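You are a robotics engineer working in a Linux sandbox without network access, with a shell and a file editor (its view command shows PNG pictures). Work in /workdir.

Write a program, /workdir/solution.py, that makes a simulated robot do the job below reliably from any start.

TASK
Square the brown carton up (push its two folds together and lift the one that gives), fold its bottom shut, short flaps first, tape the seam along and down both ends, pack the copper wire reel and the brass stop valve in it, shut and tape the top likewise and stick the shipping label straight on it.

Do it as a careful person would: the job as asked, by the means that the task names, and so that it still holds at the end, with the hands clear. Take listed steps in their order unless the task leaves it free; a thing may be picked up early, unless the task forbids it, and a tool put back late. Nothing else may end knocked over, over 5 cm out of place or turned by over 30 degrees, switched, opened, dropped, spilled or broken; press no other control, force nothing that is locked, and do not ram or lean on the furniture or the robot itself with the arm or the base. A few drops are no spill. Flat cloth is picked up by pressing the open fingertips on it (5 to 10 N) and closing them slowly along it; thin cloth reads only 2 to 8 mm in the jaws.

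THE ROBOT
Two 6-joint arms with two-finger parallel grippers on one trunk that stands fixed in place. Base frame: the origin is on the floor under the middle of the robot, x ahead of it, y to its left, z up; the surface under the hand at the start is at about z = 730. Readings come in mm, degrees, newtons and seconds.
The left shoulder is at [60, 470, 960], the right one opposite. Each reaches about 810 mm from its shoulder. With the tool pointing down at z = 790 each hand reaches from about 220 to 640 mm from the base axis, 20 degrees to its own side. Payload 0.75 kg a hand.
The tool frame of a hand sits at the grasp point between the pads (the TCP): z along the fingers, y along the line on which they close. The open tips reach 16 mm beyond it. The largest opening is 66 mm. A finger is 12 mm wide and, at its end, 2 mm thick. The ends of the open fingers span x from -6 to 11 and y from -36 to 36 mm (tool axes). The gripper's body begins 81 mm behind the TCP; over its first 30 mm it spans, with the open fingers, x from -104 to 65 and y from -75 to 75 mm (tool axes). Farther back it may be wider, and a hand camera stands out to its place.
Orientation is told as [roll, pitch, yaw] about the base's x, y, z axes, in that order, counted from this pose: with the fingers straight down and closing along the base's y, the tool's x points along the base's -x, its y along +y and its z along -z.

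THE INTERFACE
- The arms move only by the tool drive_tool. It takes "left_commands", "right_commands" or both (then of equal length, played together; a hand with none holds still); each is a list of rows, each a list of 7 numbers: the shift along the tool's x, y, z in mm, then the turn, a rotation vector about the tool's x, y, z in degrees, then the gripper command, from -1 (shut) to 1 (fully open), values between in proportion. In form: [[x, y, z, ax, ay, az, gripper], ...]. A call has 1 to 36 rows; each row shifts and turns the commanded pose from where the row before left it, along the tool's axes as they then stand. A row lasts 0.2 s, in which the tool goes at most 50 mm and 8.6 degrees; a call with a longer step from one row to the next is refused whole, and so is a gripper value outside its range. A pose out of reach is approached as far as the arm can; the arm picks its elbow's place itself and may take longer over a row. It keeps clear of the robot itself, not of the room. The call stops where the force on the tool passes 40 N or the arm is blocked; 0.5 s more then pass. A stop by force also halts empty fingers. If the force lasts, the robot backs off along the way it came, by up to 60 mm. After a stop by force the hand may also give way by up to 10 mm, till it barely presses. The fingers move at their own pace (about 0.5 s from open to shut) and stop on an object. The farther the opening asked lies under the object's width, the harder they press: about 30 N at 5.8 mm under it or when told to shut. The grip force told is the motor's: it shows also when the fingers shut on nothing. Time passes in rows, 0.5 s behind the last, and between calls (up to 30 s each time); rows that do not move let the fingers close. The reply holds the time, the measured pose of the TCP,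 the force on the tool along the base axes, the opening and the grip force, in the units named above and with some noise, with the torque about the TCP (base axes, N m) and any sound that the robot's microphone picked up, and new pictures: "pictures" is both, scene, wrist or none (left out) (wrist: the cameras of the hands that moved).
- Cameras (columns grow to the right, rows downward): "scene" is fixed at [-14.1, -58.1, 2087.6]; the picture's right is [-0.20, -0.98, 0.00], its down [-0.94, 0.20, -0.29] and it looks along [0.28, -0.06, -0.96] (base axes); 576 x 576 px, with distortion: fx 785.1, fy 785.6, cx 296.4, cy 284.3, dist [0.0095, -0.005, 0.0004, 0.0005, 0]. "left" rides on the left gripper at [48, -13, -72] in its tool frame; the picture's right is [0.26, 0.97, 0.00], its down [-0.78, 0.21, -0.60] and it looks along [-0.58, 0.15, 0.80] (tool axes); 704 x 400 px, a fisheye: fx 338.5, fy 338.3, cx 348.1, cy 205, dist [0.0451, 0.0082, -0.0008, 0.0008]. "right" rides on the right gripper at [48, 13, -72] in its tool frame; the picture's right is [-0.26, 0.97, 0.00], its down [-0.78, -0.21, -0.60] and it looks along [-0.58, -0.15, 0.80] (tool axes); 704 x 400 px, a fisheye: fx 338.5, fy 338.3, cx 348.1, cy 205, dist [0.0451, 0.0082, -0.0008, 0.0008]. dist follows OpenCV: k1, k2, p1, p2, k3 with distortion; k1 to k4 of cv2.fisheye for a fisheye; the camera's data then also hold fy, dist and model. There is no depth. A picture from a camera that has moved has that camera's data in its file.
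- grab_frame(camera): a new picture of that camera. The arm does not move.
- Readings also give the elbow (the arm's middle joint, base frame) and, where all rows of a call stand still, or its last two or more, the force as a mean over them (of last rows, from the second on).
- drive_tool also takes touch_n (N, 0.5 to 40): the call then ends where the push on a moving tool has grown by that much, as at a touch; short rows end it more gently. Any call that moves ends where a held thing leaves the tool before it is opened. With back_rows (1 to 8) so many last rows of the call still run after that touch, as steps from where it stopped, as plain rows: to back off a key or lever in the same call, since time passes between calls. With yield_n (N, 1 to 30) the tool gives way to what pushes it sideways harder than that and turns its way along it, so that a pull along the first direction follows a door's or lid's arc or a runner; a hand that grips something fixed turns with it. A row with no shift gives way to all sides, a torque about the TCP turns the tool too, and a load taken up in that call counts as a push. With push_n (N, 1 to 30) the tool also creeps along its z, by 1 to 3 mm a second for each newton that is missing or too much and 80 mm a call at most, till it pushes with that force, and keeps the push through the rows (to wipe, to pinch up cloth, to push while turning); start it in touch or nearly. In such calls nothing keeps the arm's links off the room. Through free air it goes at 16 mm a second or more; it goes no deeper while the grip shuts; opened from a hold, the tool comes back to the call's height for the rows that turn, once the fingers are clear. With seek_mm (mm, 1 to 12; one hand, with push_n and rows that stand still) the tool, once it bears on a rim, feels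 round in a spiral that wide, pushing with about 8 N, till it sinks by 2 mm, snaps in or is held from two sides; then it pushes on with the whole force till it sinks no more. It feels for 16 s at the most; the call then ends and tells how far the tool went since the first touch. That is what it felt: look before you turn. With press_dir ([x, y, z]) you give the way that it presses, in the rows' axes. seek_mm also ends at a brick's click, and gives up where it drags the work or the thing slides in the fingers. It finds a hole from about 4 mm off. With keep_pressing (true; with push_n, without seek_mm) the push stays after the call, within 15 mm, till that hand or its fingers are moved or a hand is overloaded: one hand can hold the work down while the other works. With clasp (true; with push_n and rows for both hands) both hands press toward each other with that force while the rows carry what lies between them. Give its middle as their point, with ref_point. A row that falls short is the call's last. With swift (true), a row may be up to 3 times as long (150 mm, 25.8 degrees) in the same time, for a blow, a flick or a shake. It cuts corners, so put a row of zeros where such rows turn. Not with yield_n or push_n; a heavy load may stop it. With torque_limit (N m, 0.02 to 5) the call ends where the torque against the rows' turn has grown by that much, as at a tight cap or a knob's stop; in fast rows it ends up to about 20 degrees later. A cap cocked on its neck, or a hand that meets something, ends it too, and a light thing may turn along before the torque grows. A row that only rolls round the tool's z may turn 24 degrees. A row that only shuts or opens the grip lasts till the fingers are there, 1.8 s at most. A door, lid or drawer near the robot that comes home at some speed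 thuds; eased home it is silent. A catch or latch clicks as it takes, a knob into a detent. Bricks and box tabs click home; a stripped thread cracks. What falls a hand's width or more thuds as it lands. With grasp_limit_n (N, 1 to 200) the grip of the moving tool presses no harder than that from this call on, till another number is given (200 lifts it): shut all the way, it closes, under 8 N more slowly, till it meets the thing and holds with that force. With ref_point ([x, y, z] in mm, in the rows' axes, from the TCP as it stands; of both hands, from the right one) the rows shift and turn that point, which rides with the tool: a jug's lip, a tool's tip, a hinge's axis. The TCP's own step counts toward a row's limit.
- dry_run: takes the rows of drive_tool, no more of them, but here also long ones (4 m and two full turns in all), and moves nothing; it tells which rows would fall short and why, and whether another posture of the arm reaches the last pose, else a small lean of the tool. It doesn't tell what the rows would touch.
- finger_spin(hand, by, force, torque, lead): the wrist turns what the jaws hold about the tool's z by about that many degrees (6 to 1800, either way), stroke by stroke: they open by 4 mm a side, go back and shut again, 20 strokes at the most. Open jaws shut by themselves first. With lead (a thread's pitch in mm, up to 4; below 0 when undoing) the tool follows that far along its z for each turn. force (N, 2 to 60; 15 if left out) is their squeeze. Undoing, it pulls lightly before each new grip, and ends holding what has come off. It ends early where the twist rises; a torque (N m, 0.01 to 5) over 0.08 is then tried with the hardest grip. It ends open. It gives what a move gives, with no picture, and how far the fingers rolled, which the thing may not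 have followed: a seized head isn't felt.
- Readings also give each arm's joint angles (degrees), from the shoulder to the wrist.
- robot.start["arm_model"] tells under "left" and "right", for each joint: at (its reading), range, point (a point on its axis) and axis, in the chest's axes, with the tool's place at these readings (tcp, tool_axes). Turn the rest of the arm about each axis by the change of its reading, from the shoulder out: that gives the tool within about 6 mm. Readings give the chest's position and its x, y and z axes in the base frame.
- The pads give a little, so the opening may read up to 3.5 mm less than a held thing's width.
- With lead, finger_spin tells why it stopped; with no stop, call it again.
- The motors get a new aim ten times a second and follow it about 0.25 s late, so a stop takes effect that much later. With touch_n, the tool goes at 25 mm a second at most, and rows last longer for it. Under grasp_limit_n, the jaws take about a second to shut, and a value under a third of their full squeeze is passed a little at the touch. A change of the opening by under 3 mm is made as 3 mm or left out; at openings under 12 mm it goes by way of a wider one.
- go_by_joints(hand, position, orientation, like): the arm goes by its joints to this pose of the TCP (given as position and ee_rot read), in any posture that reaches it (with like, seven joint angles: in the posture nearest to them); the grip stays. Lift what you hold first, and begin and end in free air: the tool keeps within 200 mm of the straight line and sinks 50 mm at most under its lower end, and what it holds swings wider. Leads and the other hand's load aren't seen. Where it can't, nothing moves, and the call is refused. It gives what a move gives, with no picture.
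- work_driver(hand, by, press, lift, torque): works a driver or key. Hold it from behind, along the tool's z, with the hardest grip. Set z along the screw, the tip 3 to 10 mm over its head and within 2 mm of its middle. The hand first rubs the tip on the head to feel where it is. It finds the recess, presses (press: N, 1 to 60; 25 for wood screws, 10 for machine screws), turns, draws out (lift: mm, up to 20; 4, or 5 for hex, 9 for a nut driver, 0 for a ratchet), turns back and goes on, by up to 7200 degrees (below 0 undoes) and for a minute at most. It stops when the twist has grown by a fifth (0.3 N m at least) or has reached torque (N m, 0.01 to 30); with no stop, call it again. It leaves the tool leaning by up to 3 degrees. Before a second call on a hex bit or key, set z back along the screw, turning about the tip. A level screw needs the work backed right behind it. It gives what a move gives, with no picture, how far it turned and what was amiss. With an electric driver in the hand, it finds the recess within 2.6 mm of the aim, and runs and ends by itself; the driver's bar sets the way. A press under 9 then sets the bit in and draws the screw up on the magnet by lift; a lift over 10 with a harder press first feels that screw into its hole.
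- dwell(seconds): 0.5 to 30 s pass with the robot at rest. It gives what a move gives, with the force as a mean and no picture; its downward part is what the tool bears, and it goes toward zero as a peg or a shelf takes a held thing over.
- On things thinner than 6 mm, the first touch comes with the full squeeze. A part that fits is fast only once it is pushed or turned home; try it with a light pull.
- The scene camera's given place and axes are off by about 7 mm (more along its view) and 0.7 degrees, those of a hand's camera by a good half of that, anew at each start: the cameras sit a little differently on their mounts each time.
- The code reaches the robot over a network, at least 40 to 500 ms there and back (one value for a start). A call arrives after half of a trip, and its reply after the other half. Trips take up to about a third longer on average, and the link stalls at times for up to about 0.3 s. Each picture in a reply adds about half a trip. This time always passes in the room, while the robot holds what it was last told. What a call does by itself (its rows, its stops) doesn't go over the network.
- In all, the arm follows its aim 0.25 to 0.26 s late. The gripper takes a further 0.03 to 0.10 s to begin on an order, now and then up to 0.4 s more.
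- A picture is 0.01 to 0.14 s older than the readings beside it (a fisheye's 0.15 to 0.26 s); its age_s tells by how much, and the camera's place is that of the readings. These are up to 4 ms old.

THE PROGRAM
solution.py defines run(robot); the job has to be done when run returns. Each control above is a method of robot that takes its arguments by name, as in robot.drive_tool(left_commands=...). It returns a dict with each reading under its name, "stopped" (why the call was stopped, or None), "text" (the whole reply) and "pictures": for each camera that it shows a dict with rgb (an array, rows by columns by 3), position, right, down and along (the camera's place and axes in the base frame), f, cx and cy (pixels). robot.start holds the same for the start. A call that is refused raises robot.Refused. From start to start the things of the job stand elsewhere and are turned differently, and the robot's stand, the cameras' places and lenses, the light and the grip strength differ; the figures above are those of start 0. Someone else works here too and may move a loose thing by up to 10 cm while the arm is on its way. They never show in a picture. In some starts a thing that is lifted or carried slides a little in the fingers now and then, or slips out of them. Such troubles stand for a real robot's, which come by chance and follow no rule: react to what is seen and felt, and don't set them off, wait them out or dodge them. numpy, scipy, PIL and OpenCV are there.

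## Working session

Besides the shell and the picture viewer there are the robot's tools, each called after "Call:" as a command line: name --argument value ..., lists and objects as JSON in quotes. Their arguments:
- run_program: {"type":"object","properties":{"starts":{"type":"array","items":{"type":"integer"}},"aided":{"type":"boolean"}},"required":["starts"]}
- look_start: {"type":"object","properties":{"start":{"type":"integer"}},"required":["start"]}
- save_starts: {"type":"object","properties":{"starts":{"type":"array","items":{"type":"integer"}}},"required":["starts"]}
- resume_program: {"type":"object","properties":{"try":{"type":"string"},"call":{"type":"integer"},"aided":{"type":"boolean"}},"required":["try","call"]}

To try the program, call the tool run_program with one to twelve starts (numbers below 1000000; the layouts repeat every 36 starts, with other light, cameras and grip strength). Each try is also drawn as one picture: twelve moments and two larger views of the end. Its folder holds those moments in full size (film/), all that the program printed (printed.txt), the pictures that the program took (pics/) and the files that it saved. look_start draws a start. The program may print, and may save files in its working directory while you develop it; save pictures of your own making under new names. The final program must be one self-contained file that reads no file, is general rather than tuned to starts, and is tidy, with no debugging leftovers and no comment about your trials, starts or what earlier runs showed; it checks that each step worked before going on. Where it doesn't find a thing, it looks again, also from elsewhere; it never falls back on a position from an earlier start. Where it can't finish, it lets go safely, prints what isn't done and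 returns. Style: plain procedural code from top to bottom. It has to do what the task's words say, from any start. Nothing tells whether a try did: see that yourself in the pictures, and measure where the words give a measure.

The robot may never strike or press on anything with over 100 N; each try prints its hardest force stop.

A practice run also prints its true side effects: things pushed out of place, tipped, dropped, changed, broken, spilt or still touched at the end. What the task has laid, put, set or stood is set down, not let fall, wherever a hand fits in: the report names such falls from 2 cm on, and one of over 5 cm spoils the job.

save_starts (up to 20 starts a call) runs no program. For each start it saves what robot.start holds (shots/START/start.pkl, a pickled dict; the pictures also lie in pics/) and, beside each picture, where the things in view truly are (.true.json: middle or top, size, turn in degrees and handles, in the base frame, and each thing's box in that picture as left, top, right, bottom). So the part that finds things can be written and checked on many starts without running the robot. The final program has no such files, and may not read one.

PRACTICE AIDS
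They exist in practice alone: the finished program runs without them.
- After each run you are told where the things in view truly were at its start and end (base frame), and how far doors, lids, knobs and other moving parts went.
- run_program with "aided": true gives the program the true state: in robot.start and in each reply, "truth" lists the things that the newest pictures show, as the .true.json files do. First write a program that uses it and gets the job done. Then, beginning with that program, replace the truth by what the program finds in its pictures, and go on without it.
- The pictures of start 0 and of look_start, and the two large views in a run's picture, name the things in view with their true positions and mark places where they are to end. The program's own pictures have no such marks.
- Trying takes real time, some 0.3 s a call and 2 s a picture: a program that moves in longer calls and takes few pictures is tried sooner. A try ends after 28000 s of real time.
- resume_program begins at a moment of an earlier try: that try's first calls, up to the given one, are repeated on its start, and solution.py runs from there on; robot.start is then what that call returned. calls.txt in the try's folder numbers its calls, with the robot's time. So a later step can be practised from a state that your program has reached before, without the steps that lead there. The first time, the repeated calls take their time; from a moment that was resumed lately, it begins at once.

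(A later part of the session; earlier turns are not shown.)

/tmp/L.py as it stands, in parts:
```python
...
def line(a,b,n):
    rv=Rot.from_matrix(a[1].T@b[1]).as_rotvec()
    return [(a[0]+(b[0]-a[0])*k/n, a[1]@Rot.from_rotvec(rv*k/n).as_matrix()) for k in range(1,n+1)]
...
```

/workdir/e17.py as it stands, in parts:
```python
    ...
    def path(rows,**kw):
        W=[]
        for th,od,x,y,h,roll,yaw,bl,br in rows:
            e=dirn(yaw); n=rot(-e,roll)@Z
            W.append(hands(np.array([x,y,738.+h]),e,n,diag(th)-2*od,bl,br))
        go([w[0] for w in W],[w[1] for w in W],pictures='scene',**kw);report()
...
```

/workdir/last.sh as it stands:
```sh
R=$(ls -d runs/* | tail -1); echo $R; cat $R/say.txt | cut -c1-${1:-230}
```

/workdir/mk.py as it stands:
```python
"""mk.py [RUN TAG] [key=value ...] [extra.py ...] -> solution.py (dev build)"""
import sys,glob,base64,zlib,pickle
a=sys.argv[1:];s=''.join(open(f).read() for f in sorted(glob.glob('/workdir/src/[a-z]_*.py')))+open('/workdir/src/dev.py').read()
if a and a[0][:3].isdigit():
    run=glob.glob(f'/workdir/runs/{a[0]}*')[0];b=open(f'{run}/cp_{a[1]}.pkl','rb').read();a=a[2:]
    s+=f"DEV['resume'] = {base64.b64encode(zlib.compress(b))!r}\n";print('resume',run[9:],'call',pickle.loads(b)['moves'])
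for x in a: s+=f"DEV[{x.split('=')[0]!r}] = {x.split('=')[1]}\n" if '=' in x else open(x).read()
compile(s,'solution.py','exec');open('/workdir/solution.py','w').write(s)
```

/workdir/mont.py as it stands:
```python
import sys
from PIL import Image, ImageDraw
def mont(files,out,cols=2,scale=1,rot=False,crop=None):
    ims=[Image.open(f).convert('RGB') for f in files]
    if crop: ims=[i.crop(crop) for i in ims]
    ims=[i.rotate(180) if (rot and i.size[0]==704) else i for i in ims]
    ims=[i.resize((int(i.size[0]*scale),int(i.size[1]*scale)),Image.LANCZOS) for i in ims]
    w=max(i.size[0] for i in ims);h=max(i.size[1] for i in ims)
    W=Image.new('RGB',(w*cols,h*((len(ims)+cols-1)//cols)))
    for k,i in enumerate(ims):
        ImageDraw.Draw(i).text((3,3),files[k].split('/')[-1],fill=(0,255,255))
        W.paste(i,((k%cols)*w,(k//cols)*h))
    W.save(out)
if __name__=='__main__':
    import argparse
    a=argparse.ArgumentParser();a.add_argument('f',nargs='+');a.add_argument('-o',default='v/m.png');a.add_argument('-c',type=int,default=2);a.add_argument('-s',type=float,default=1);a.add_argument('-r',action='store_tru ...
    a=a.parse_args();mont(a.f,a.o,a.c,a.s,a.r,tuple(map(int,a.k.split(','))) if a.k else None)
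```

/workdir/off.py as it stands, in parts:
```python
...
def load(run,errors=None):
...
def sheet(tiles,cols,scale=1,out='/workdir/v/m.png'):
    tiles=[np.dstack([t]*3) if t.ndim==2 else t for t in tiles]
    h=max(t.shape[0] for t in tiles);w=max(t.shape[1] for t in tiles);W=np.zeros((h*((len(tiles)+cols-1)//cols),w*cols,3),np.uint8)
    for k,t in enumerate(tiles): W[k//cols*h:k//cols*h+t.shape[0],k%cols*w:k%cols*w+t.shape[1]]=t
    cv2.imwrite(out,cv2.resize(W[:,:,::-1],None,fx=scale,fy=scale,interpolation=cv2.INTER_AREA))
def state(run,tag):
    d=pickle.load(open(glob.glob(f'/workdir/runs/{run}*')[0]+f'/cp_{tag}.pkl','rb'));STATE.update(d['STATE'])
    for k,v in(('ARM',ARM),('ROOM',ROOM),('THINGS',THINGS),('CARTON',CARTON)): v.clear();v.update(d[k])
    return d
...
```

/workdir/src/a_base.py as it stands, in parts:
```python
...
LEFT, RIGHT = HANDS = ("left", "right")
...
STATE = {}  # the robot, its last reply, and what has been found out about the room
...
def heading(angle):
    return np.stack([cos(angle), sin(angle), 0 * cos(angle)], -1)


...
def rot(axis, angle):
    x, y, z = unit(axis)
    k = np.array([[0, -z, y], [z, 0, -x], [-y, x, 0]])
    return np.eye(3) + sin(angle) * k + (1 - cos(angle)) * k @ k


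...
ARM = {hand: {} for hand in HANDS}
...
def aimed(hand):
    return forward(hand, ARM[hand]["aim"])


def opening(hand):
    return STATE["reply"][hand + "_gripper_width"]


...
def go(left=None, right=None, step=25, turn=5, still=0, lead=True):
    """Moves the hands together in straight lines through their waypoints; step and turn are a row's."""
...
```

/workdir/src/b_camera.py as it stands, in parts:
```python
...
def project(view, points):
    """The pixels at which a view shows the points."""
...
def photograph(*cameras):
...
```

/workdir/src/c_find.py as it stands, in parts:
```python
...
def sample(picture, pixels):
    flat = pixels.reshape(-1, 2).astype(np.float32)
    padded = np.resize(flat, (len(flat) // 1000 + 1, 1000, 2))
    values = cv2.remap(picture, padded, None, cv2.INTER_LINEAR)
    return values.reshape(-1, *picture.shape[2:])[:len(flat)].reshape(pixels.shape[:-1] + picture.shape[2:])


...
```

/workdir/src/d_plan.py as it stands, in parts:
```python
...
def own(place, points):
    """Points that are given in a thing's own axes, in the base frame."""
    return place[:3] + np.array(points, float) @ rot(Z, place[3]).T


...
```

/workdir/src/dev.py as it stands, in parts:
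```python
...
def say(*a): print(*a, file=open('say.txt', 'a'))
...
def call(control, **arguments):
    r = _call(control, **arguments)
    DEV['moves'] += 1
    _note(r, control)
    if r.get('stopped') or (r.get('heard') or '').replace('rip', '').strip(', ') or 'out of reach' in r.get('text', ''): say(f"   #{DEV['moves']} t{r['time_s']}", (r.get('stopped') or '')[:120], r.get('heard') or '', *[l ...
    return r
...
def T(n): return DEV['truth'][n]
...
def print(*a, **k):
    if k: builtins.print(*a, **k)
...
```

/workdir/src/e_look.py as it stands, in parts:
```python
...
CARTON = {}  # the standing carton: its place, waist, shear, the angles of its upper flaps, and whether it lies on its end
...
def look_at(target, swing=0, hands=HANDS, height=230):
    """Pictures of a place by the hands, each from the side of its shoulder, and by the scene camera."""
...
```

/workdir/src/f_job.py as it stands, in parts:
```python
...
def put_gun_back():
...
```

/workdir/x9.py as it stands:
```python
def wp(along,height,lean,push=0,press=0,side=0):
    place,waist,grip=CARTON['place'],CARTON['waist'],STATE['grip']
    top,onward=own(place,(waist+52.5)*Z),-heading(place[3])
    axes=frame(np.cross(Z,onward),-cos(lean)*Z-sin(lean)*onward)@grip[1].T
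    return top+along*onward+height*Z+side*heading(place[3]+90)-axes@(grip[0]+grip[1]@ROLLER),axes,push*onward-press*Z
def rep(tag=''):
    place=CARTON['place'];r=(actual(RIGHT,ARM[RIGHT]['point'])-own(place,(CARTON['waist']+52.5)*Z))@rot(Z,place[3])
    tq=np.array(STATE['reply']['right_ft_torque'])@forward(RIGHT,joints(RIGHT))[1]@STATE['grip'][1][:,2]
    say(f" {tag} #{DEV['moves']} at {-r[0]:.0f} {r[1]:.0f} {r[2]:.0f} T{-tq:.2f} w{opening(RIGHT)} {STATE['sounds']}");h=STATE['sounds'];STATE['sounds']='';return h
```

View /workdir/v/m.png

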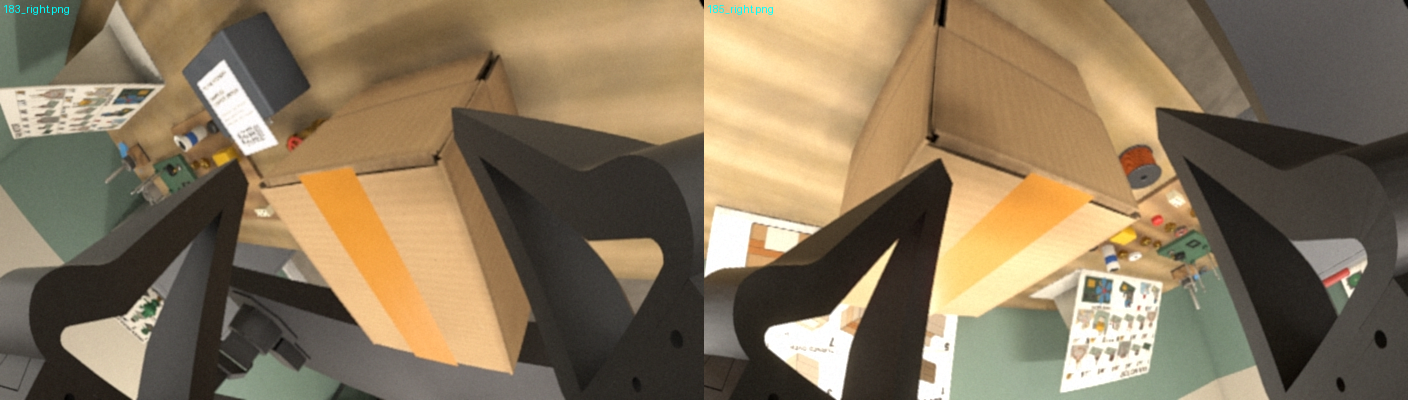

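```bash
cd /workdir; cat > t25.py <<'E'
"""t25.py RUN: tails measured in the pictures of look_at_ends"""
exec(open('/workdir/off.py').read())
run=os.path.basename(glob.glob(f'/workdir/runs/{sys.argv[1]}*')[0]) if 0 else glob.glob(f'/workdir/runs/{sys.argv[1]}*')[0].split('/')[-1]
cps=sorted(glob.glob(f'/workdir/runs/{run}/cp_*.pkl'),key=lambda f:pickle.load(open(f,'rb'))['moves']);d=state(run,cps[-1].split('cp_')[1][:-4])
V,_=load(run,d['STATE']['errors']);D=pickle.load(open(f'/workdir/runs/{run}/log.pkl','rb'))['log'];Ts=[]
for v in V:
    c=D[v['index']]['carton']
    if v['camera']!='right' or not c or c['flaps'].min()<80 or c['lying']: continue
    e=(v['pose'][0]-c['place'][:3])@rot(Z,c['place'][3]);top=c['waist']+52.5
    if abs(e[0])<150 or abs(e[1])>270 or e[2]>top+230: continue
    s=np.sign(e[0]);y,z=np.meshgrid(np.arange(-80,80,0.5),np.arange(15,-75,-0.5))
    im=sample(v['rgb'],project(v,own(c['place'],np.stack([0*y+114*s,y,top+z],-1)))).copy()
    w=np.log(im[...,0]+8.)-np.log(im[...,2]+8.);prof=w[:,140:180].mean(1)-np.r_[w[:,60:90].T,w[:,230:260].T].mean(0)
    k=np.flatnonzero(prof[36:]<0.5*prof[36:50].max());print(v['index'],'far' if s>0 else 'near','tail',(k[0]+36)/2-15 if len(k) else '>75',round(prof[36:50].max(),2))
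    for k in range(0,75,10): cv2.line(im,(0,30+2*k),(10,30+2*k),(0,0,255))
    Ts.append(im)
if Ts: sheet(Ts,4)
E
python3 t25.py 081; python3 t25.py 070
```

```text
42 far tail 38.0 0.71
44 near tail 21.5 0.84
42 far tail >75 0.84
44 near tail 61.0 0.77
```

```bash
cd /workdir; cat > x10.py <<'E'
def exp(tag):
    go(left=(*aimed(LEFT), -9 * Z))
    go(right=[wp(-100,40,20),wp(-50,20,20)],step=8,still=3);rep('free')
    go(right=wp(-50,12.5,20,0,7),step=3,still=3);rep('press');photograph('scene')
    go(right=wp(-50,16,20),step=3,still=3);rep('ease');photograph('scene')
    go(right=wp(-50,12.5,20,0,7),step=3,still=3);rep('press')
    for a in (-45,-40,-35,-30,-25,-20): go(right=wp(a,12.5,20,0,7),step=3,still=1);rep('roll')
    photograph('scene')
    for h in (20,30,40,50,60,80,100): go(right=wp(-20,h,20),step=4,still=1);rep('lift')
    put_gun_back()
    look_at(own(CARTON['place'],[40,0,180]),hands=[RIGHT])
E
python3 mk.py 077_start3 g most=0 x9.py x10.py
cat > t26.py <<'E'
"""t26.py RUN: the top, rectified, in the last pictures"""
exec(open('/workdir/off.py').read())
run=glob.glob(f'/workdir/runs/{sys.argv[1]}*')[0].split('/')[-1]
cps=sorted(glob.glob(f'/workdir/runs/{run}/cp_*.pkl'),key=lambda f:pickle.load(open(f,'rb'))['moves']);d=state(run,cps[-1].split('cp_')[1][:-4])
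V,_=load(run,d['STATE']['errors']);c=CARTON;Ts=[]
for v in V[-int(sys.argv[2]):]:
    x,y=np.meshgrid(np.arange(135,-135,-0.5),np.arange(-85,85,0.5))
    im=sample(v['rgb'],project(v,own(c['place'],np.stack([x,y,0*x+c['waist']+52.5],-1)))).copy()
    for k in range(-120,121,20): cv2.line(im,(2*(k+135),0),(2*(k+135),12),(0,0,255));cv2.putText(im,str(k),(2*(k+135)-10,24),0,0.35,(0,0,255))
    Ts.append(im)
sheet(Ts,3,0.9)
E
```

```text
resume runs/077_start3 call 125
```

Call:
resume_program --try "077_start3" --call 125 --aided true

```text
start 3: the program ran to its end; ended at 446 s after 30 calls; force stops 0; side effects: carton back bottom is still touched; carton front bottom is still touched; picture: runs/082_start3/film.png
truly, at the start (base frame, mm): brown carton middle [389.0, -171.0, 732.0], turned -86.0 degrees; copper wire reel middle [346.0, 140.0, 749.0], turned 105.0 degrees; brown carton inside top [344.0, -174.0, 808.0], turned -86.0 degrees; brass stop valve middle [481.0, 74.0, 750.0], turned -79.0 degrees; shipping label middle [561.0, 100.0, 805.0], turned -86.0 degrees; brown carton left wall middle [386.0, -135.0, 738.0], turned to 2.0 degrees (shut 90.0, open 0.0); brown carton left top flap middle [471.0, -130.0, 738.0], turned to 0.0 degrees (shut 90.0, open 0.0); brown carton front top flap middle [477.0, -165.0, 732.0], turned to 0.0 degrees (shut 90.0, open 0.0); brown carton back wall middle [399.0, -320.0, 741.0], turned to 178.0 degrees (shut 90.0, open 0.0); brown carton left bottom flap middle [302.0, -141.0, 738.0], turned to 0.0 degrees (shut 90.0, open 0.0); brown carton front bottom flap middle [300.0, -176.0, 732.0], turned to 0.0 degrees (shut 90.0, open 0.0); brown carton back top flap middle [487.0, -314.0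, 741.0], turned to 0.0 degrees (shut 90.0, open 0.0); terminal block middle [357.0, 283.0, 748.0], turned -90.0 degrees; terminal cover middle [481.0, 286.0, 751.0], turned -90.0 degrees; brown carton back bottom flap middle [310.0, -326.0, 741.0], turned to 0.0 degrees (shut 90.0, open 0.0); shaft cap middle [419.0, 325.0, 746.0], turned -90.0 degrees
truly, at the end (base frame, mm): brown carton middle [409.0, -40.0, 856.0], turned -178.0 degrees; copper wire reel middle [346.0, 140.0, 749.0], turned 105.0 degrees; brown carton inside top [411.0, -117.0, 901.0], turned -178.0 degrees; brass stop valve middle [481.0, 74.0, 750.0], turned -79.0 degrees; shipping label middle [561.0, 100.0, 805.0], turned -86.0 degrees; brown carton right bottom flap middle [337.0, -119.0, 898.0], turned to 97.3 degrees (shut 90.0, open 0.0); brown carton front bottom flap middle [410.0, -78.0, 907.0], turned to 90.7 degrees (shut 90.0, open 0.0); brown carton back bottom flap middle [412.0, -155.0, 906.0], turned to 90.8 degrees (shut 90.0, open 0.0); brown carton right wall middle [299.0, -120.0, 856.0], turned to 89.9 degrees (shut 90.0, open 0.0); brown carton back wall middle [413.0, -194.0, 856.0], turned to 90.1 degrees (shut 90.0, open 0.0); brown carton left bottom flap middle [485.0, -115.0, 898.0], turned to 97.4 degrees (shut 90.0, open 0.0); brown carton right top flap middle [299.0, -120.0, 771.0], turned to -0.0 degrees (shut 90.0, open 0.0); brown carton left wall middle [523.0, -114.0, 856.0], turned to 89.9 degrees (shut 90.0, open 0.0); label feeder middle [587.0, 102.0, 767.0], turned -86.0 degrees; terminal block middle [357.0, 283.0, 748.0], turned -90.0 degrees; carton leaflet middle [794.0, -126.0, 863.0], turned -85.0 degrees
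truly, parts that move: brown carton left wall turns from 90 (shut) to 0 (open) degrees: 2 at the start, 2 to 89.9 on the way, 89.9 at the end; brown carton left top flap turns from 90 (shut) to 0 (open) degrees: 0 at the start, 0 to 0 on the way, 0 at the end; brown carton front top flap turns from 90 (shut) to 0 (open) degrees: 0 at the start, 0 to 0 on the way, 0 at the end; brown carton back wall turns from 90 (shut) to 0 (open) degrees: 178 at the start, 90.1 to 178 on the way, 90.1 at the end; brown carton left bottom flap turns from 90 (shut) to 0 (open) degrees: 0 at the start, 0 to 97.4 on the way, 97.4 at the end; brown carton front bottom flap turns from 90 (shut) to 0 (open) degrees: 0 at the start, 0 to 90.8 on the way, 90.7 at the end; brown carton back top flap turns from 90 (shut) to 0 (open) degrees: 0 at the start, 0 to 6.5 on the way, 6.2 at the end; brown carton back bottom flap turns from 90 (shut) to 0 (open) degrees: 0 at the start, 0 to 90.8 on the way, 90.8 at the end
```

```bash
cd /workdir; ./last.sh; python3 t26.py 082 5
```

```text
runs/082_start3
 free #127 at -50 2 22 T0.16 w21.8 
 press #128 at -44 -1 10 T0.01 w21.8 rip
 ease #130 at -45 -1 12 T0.12 w21.8 
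 press #132 at -44 -1 10 T0.08 w21.8 
 roll #133 at -43 -1 10 T-0.05 w21.8 
 roll #134 at -40 -3 10 T-0.10 w21.8 
 roll #135 at -35 -3 10 T-0.07 w21.8 rip
 roll #136 at -31 -4 10 T-0.15 w21.8 
 roll #137 at -26 -4 10 T-0.10 w21.8 
 roll #138 at -22 -4 10 T-0.06 w21.8 rip
 lift #140 at -19 0 21 T0.12 w21.8 
 lift #141 at -19 2 31 T0.16 w21.8 
 lift #142 at -18 2 42 T0.18 w21.8 
 lift #143 at -19 2 53 T0.15 w21.8 
 lift #144 at -18 2 63 T0.17 w21.8 
 lift #145 at -19 2 83 T0.20 w21.8 
   #146 t419.3  snap
 lift #146 at -18 2 103 T0.13 w21.8 snap
   put_gun_back #152 w 0.0 42.8
ERR KeyboardInterrupt() []
== err call 155 t444.7
```

View /workdir/v/m.png

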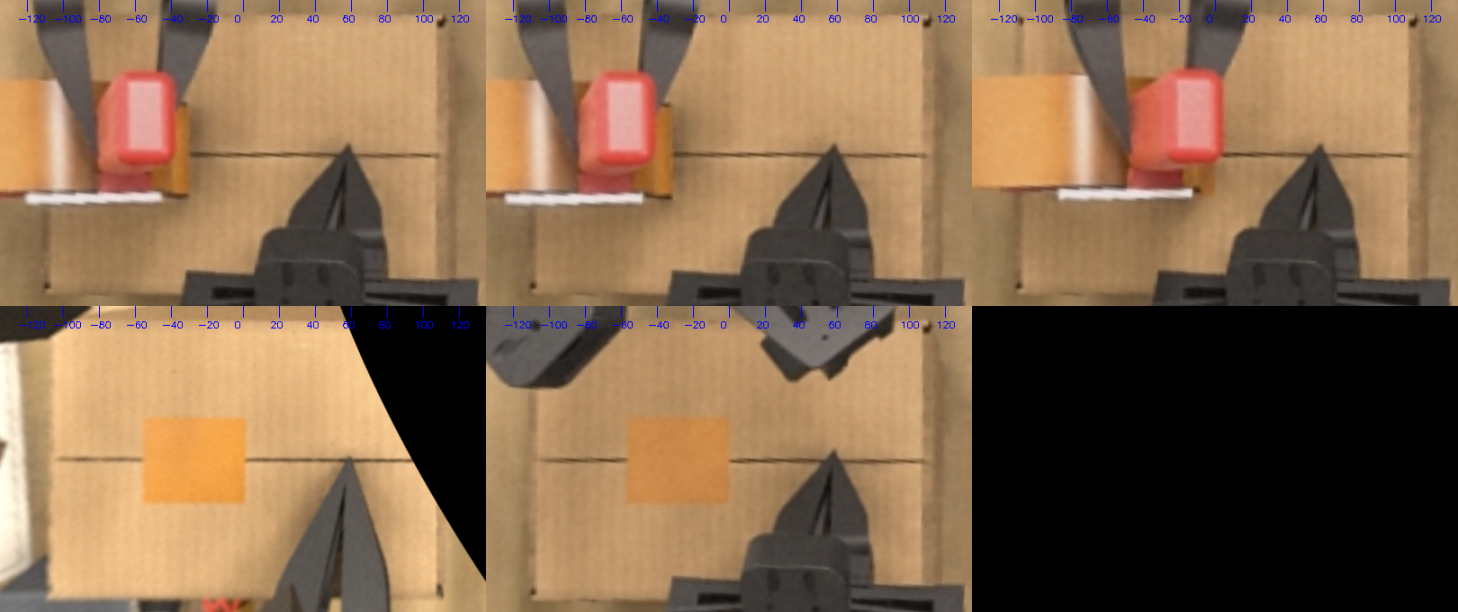

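```bash
cd /workdir; python3 t25.py 070; cp v/m.png v/a.png; python3 t25.py 081; python3 mont.py v/a.png v/m.png -c 1 -o v/m2.png; grep -l "tape_shown" runs/*/say.txt
```

```text
42 far tail >75 0.84
44 near tail 61.0 0.77
42 far tail 38.0 0.71
44 near tail 21.5 0.84
runs/068_start1/say.txt
runs/069_start1/say.txt
runs/070_start1/say.txt
runs/074_start3/say.txt
runs/081_start3/say.txt
```

View /workdir/v/m2.png

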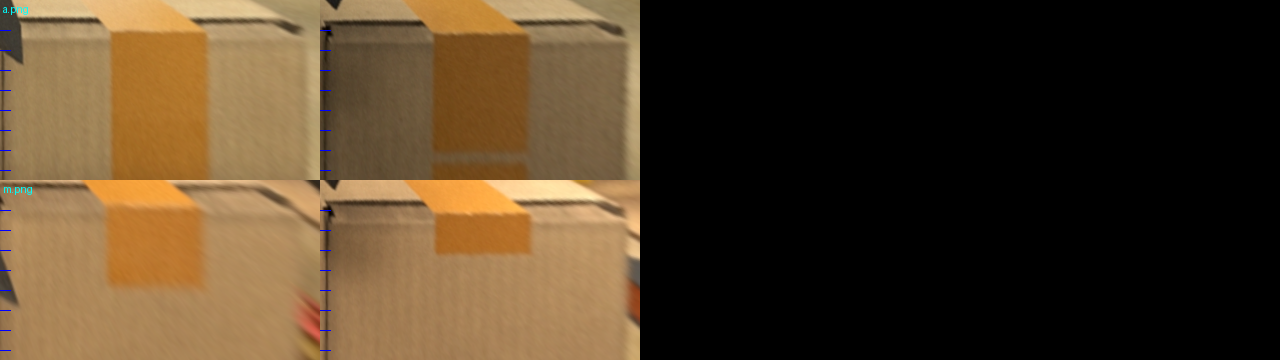

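```bash
cd /workdir
cat > x10.py <<'E'
def pat(s,h,L,back,over,rows,swift=False):
    a=-124 if s>0 else 126
    go(right=wp(a-s*back,h,L),step=25,still=2);STATE['sounds']=''
    d=ARM[RIGHT]['command'][1].T@(-s*heading(CARTON['place'][3]))*(back+over)/rows
    r=[[*d,0,0,0,-1]]*rows;b=[[*-d,0,0,0,-1]]*rows
    call('drive_tool',right_commands=r+[[0,0,0,0,0,0,-1]]+b,**({'swift':True} if swift else {}))
    got='rip' in STATE['sounds']
    if got: go(right=[wp(-160,20,L),wp(-150,90,L),wp(-160,20,L)],step=30)
    return 'X' if got else '.'
def exp(tag):
    go(left=(*aimed(LEFT), -13 * Z))
    L=14
    go(right=[wp(-150,10,L),wp(-148,-45,L)],step=8,still=2)
    for back,over,rows,sw in ((22,20,1,False),(45,22,2,False),(60,28,2,False),(35,25,1,True),(50,30,1,True)):
        say(back,over,rows,[pat(1,-46,L,back+k*2-4,over,rows,sw) for k in range(5)],opening(RIGHT),T('brown carton')['centre'])
    photograph(RIGHT,'scene')
E
python3 mk.py 077_start3 g most=0 x9.py x10.py; sed -i 's/cut -c1-${1:-230}/grep -v "^   #[0-9]* t[0-9.]*  snap$" | cut -c1-${1:-230}/' last.sh
```

```text
resume runs/077_start3 call 125
```

Call:
resume_program --try "077_start3" --call 125 --aided true

```text
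start 3: the program ran to its end; ended at 464 s after 54 calls; force stops 1, the hardest at 40 N; side effects: carton front bottom is still touched; carton gun is still touched; picture: runs/083_start3/film.png
truly, at the start (base frame, mm): brown carton middle [389.0, -171.0, 732.0], turned -86.0 degrees; copper wire reel middle [346.0, 140.0, 749.0], turned 105.0 degrees; brown carton inside top [344.0, -174.0, 808.0], turned -86.0 degrees; brass stop valve middle [481.0, 74.0, 750.0], turned -79.0 degrees; shipping label middle [561.0, 100.0, 805.0], turned -86.0 degrees; brown carton left wall middle [386.0, -135.0, 738.0], turned to 2.0 degrees (shut 90.0, open 0.0); brown carton left top flap middle [471.0, -130.0, 738.0], turned to 0.0 degrees (shut 90.0, open 0.0); brown carton front top flap middle [477.0, -165.0, 732.0], turned to 0.0 degrees (shut 90.0, open 0.0); brown carton back wall middle [399.0, -320.0, 741.0], turned to 178.0 degrees (shut 90.0, open 0.0); brown carton left bottom flap middle [302.0, -141.0, 738.0], turned to 0.0 degrees (shut 90.0, open 0.0); brown carton front bottom flap middle [300.0, -176.0, 732.0], turned to 0.0 degrees (shut 90.0, open 0.0); brown carton back top flap middle [487.0, -314.0, 741.0], turned to 0.0 degrees (shut 90.0, open 0.0); terminal block middle [357.0, 283.0, 748.0], turned -90.0 degrees; terminal cover middle [481.0, 286.0, 751.0], turned -90.0 degrees; brown carton back bottom flap middle [310.0, -326.0, 741.0], turned to 0.0 degrees (shut 90.0, open 0.0); shaft cap middle [419.0, 325.0, 746.0], turned -90.0 degrees
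truly, at the end (base frame, mm): brown carton middle [325.0, -53.0, 856.0], turned 180.0 degrees; copper wire reel middle [346.0, 140.0, 749.0], turned 105.0 degrees; brown carton inside top [324.0, -130.0, 901.0], turned 180.0 degrees; brass stop valve middle [481.0, 74.0, 750.0], turned -79.0 degrees; shipping label middle [561.0, 100.0, 805.0], turned -86.0 degrees; brown carton front bottom flap middle [324.0, -91.0, 909.0], turned to 87.7 degrees (shut 90.0, open 0.0); brown carton left bottom flap middle [401.0, -132.0, 904.0], turned to 89.5 degrees (shut 90.0, open 0.0); brown carton back bottom flap middle [331.0, -176.0, 930.0], turned to 53.4 degrees (shut 90.0, open 0.0); red tape gun middle [565.0, -121.0, 942.0], turned -5.0 degrees; brown carton right bottom flap middle [254.0, -128.0, 903.0], turned to 89.6 degrees (shut 90.0, open 0.0); brown carton left wall middle [439.0, -130.0, 856.0], turned to 92.4 degrees (shut 90.0, open 0.0); brown carton back wall middle [330.0, -207.0, 856.0], turned to 87.6 degrees (shut 90.0, open 0.0); brown carton right wall middle [216.0, -130.0, 856.0], turned to 92.4 degrees (shut 90.0, open 0.0); carton leaflet middle [794.0, -126.0, 863.0], turned -85.0 degrees; label feeder middle [587.0, 102.0, 767.0], turned -86.0 degrees; terminal block middle [357.0, 283.0, 748.0], turned -90.0 degrees
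truly, parts that move: brown carton left wall turns from 90 (shut) to 0 (open) degrees: 2 at the start, 2 to 92.4 on the way, 92.4 at the end; brown carton left top flap turns from 90 (shut) to 0 (open) degrees: 0 at the start, 0 to 1.1 on the way, 1.1 at the end; brown carton front top flap turns from 90 (shut) to 0 (open) degrees: 0 at the start, 0 to 0 on the way, 0 at the end; brown carton back wall turns from 90 (shut) to 0 (open) degrees: 178 at the start, 87.6 to 178 on the way, 87.6 at the end; brown carton left bottom flap turns from 90 (shut) to 0 (open) degrees: 0 at the start, 0 to 97.4 on the way, 89.5 at the end; brown carton front bottom flap turns from 90 (shut) to 0 (open) degrees: 0 at the start, 0 to 90.7 on the way, 87.7 at the end; brown carton back top flap turns from 90 (shut) to 0 (open) degrees: 0 at the start, 0 to 6.5 on the way, 1.3 at the end; brown carton back bottom flap turns from 90 (shut) to 0 (open) degrees: 0 at the start, 0 to 90.8 on the way, 53.4 at the end
```

```bash
cd /workdir; ./last.sh
```

```text
runs/083_start3
22 20 1 ['.', '.', '.', '.', '.'] 21.8 [409.0, -39.0, 856.0]
   #139 t406.9 stopped in row 4 (right hand): the force on the tool passed its limit at 40 N (the readings are from after the stop); th 
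45 22 2 ['.', '.', '.', '.', '.'] 21.8 [335.0, -52.0, 856.0]
60 28 2 ['.', '.', '.', '.', '.'] 21.8 [328.0, -53.0, 856.0]
35 25 1 ['.', '.', '.', '.', '.'] 21.8 [328.0, -53.0, 856.0]
50 30 1 ['.', '.', '.', '.', '.'] 21.8 [325.0, -53.0, 856.0]
ERR KeyboardInterrupt() []
== err call 179 t463.4
```

```bash
cd /workdir && wc -l src/*.py && cat mk.py
```

```text
  416 src/a_base.py
  186 src/b_camera.py
  173 src/c_find.py
  445 src/d_plan.py
  108 src/dev.py
  170 src/e_look.py
  453 src/f_job.py
 1951 total
"""mk.py [RUN TAG] [key=value ...] [extra.py ...] -> solution.py (dev build)"""
import sys,glob,base64,zlib,pickle
a=sys.argv[1:];s=''.join(open(f).read() for f in sorted(glob.glob('/workdir/src/[a-z]_*.py')))+open('/workdir/src/dev.py').read()
if a and a[0][:3].isdigit():
    run=glob.glob(f'/workdir/runs/{a[0]}*')[0];b=open(f'{run}/cp_{a[1]}.pkl','rb').read();a=a[2:]
    s+=f"DEV['resume'] = {base64.b64encode(zlib.compress(b))!r}\n";print('resume',run[9:],'call',pickle.loads(b)['moves'])
for x in a: s+=f"DEV[{x.split('=')[0]!r}] = {x.split('=')[1]}\n" if '=' in x else open(x).read()
compile(s,'solution.py','exec');open('/workdir/solution.py','w').write(s)
```

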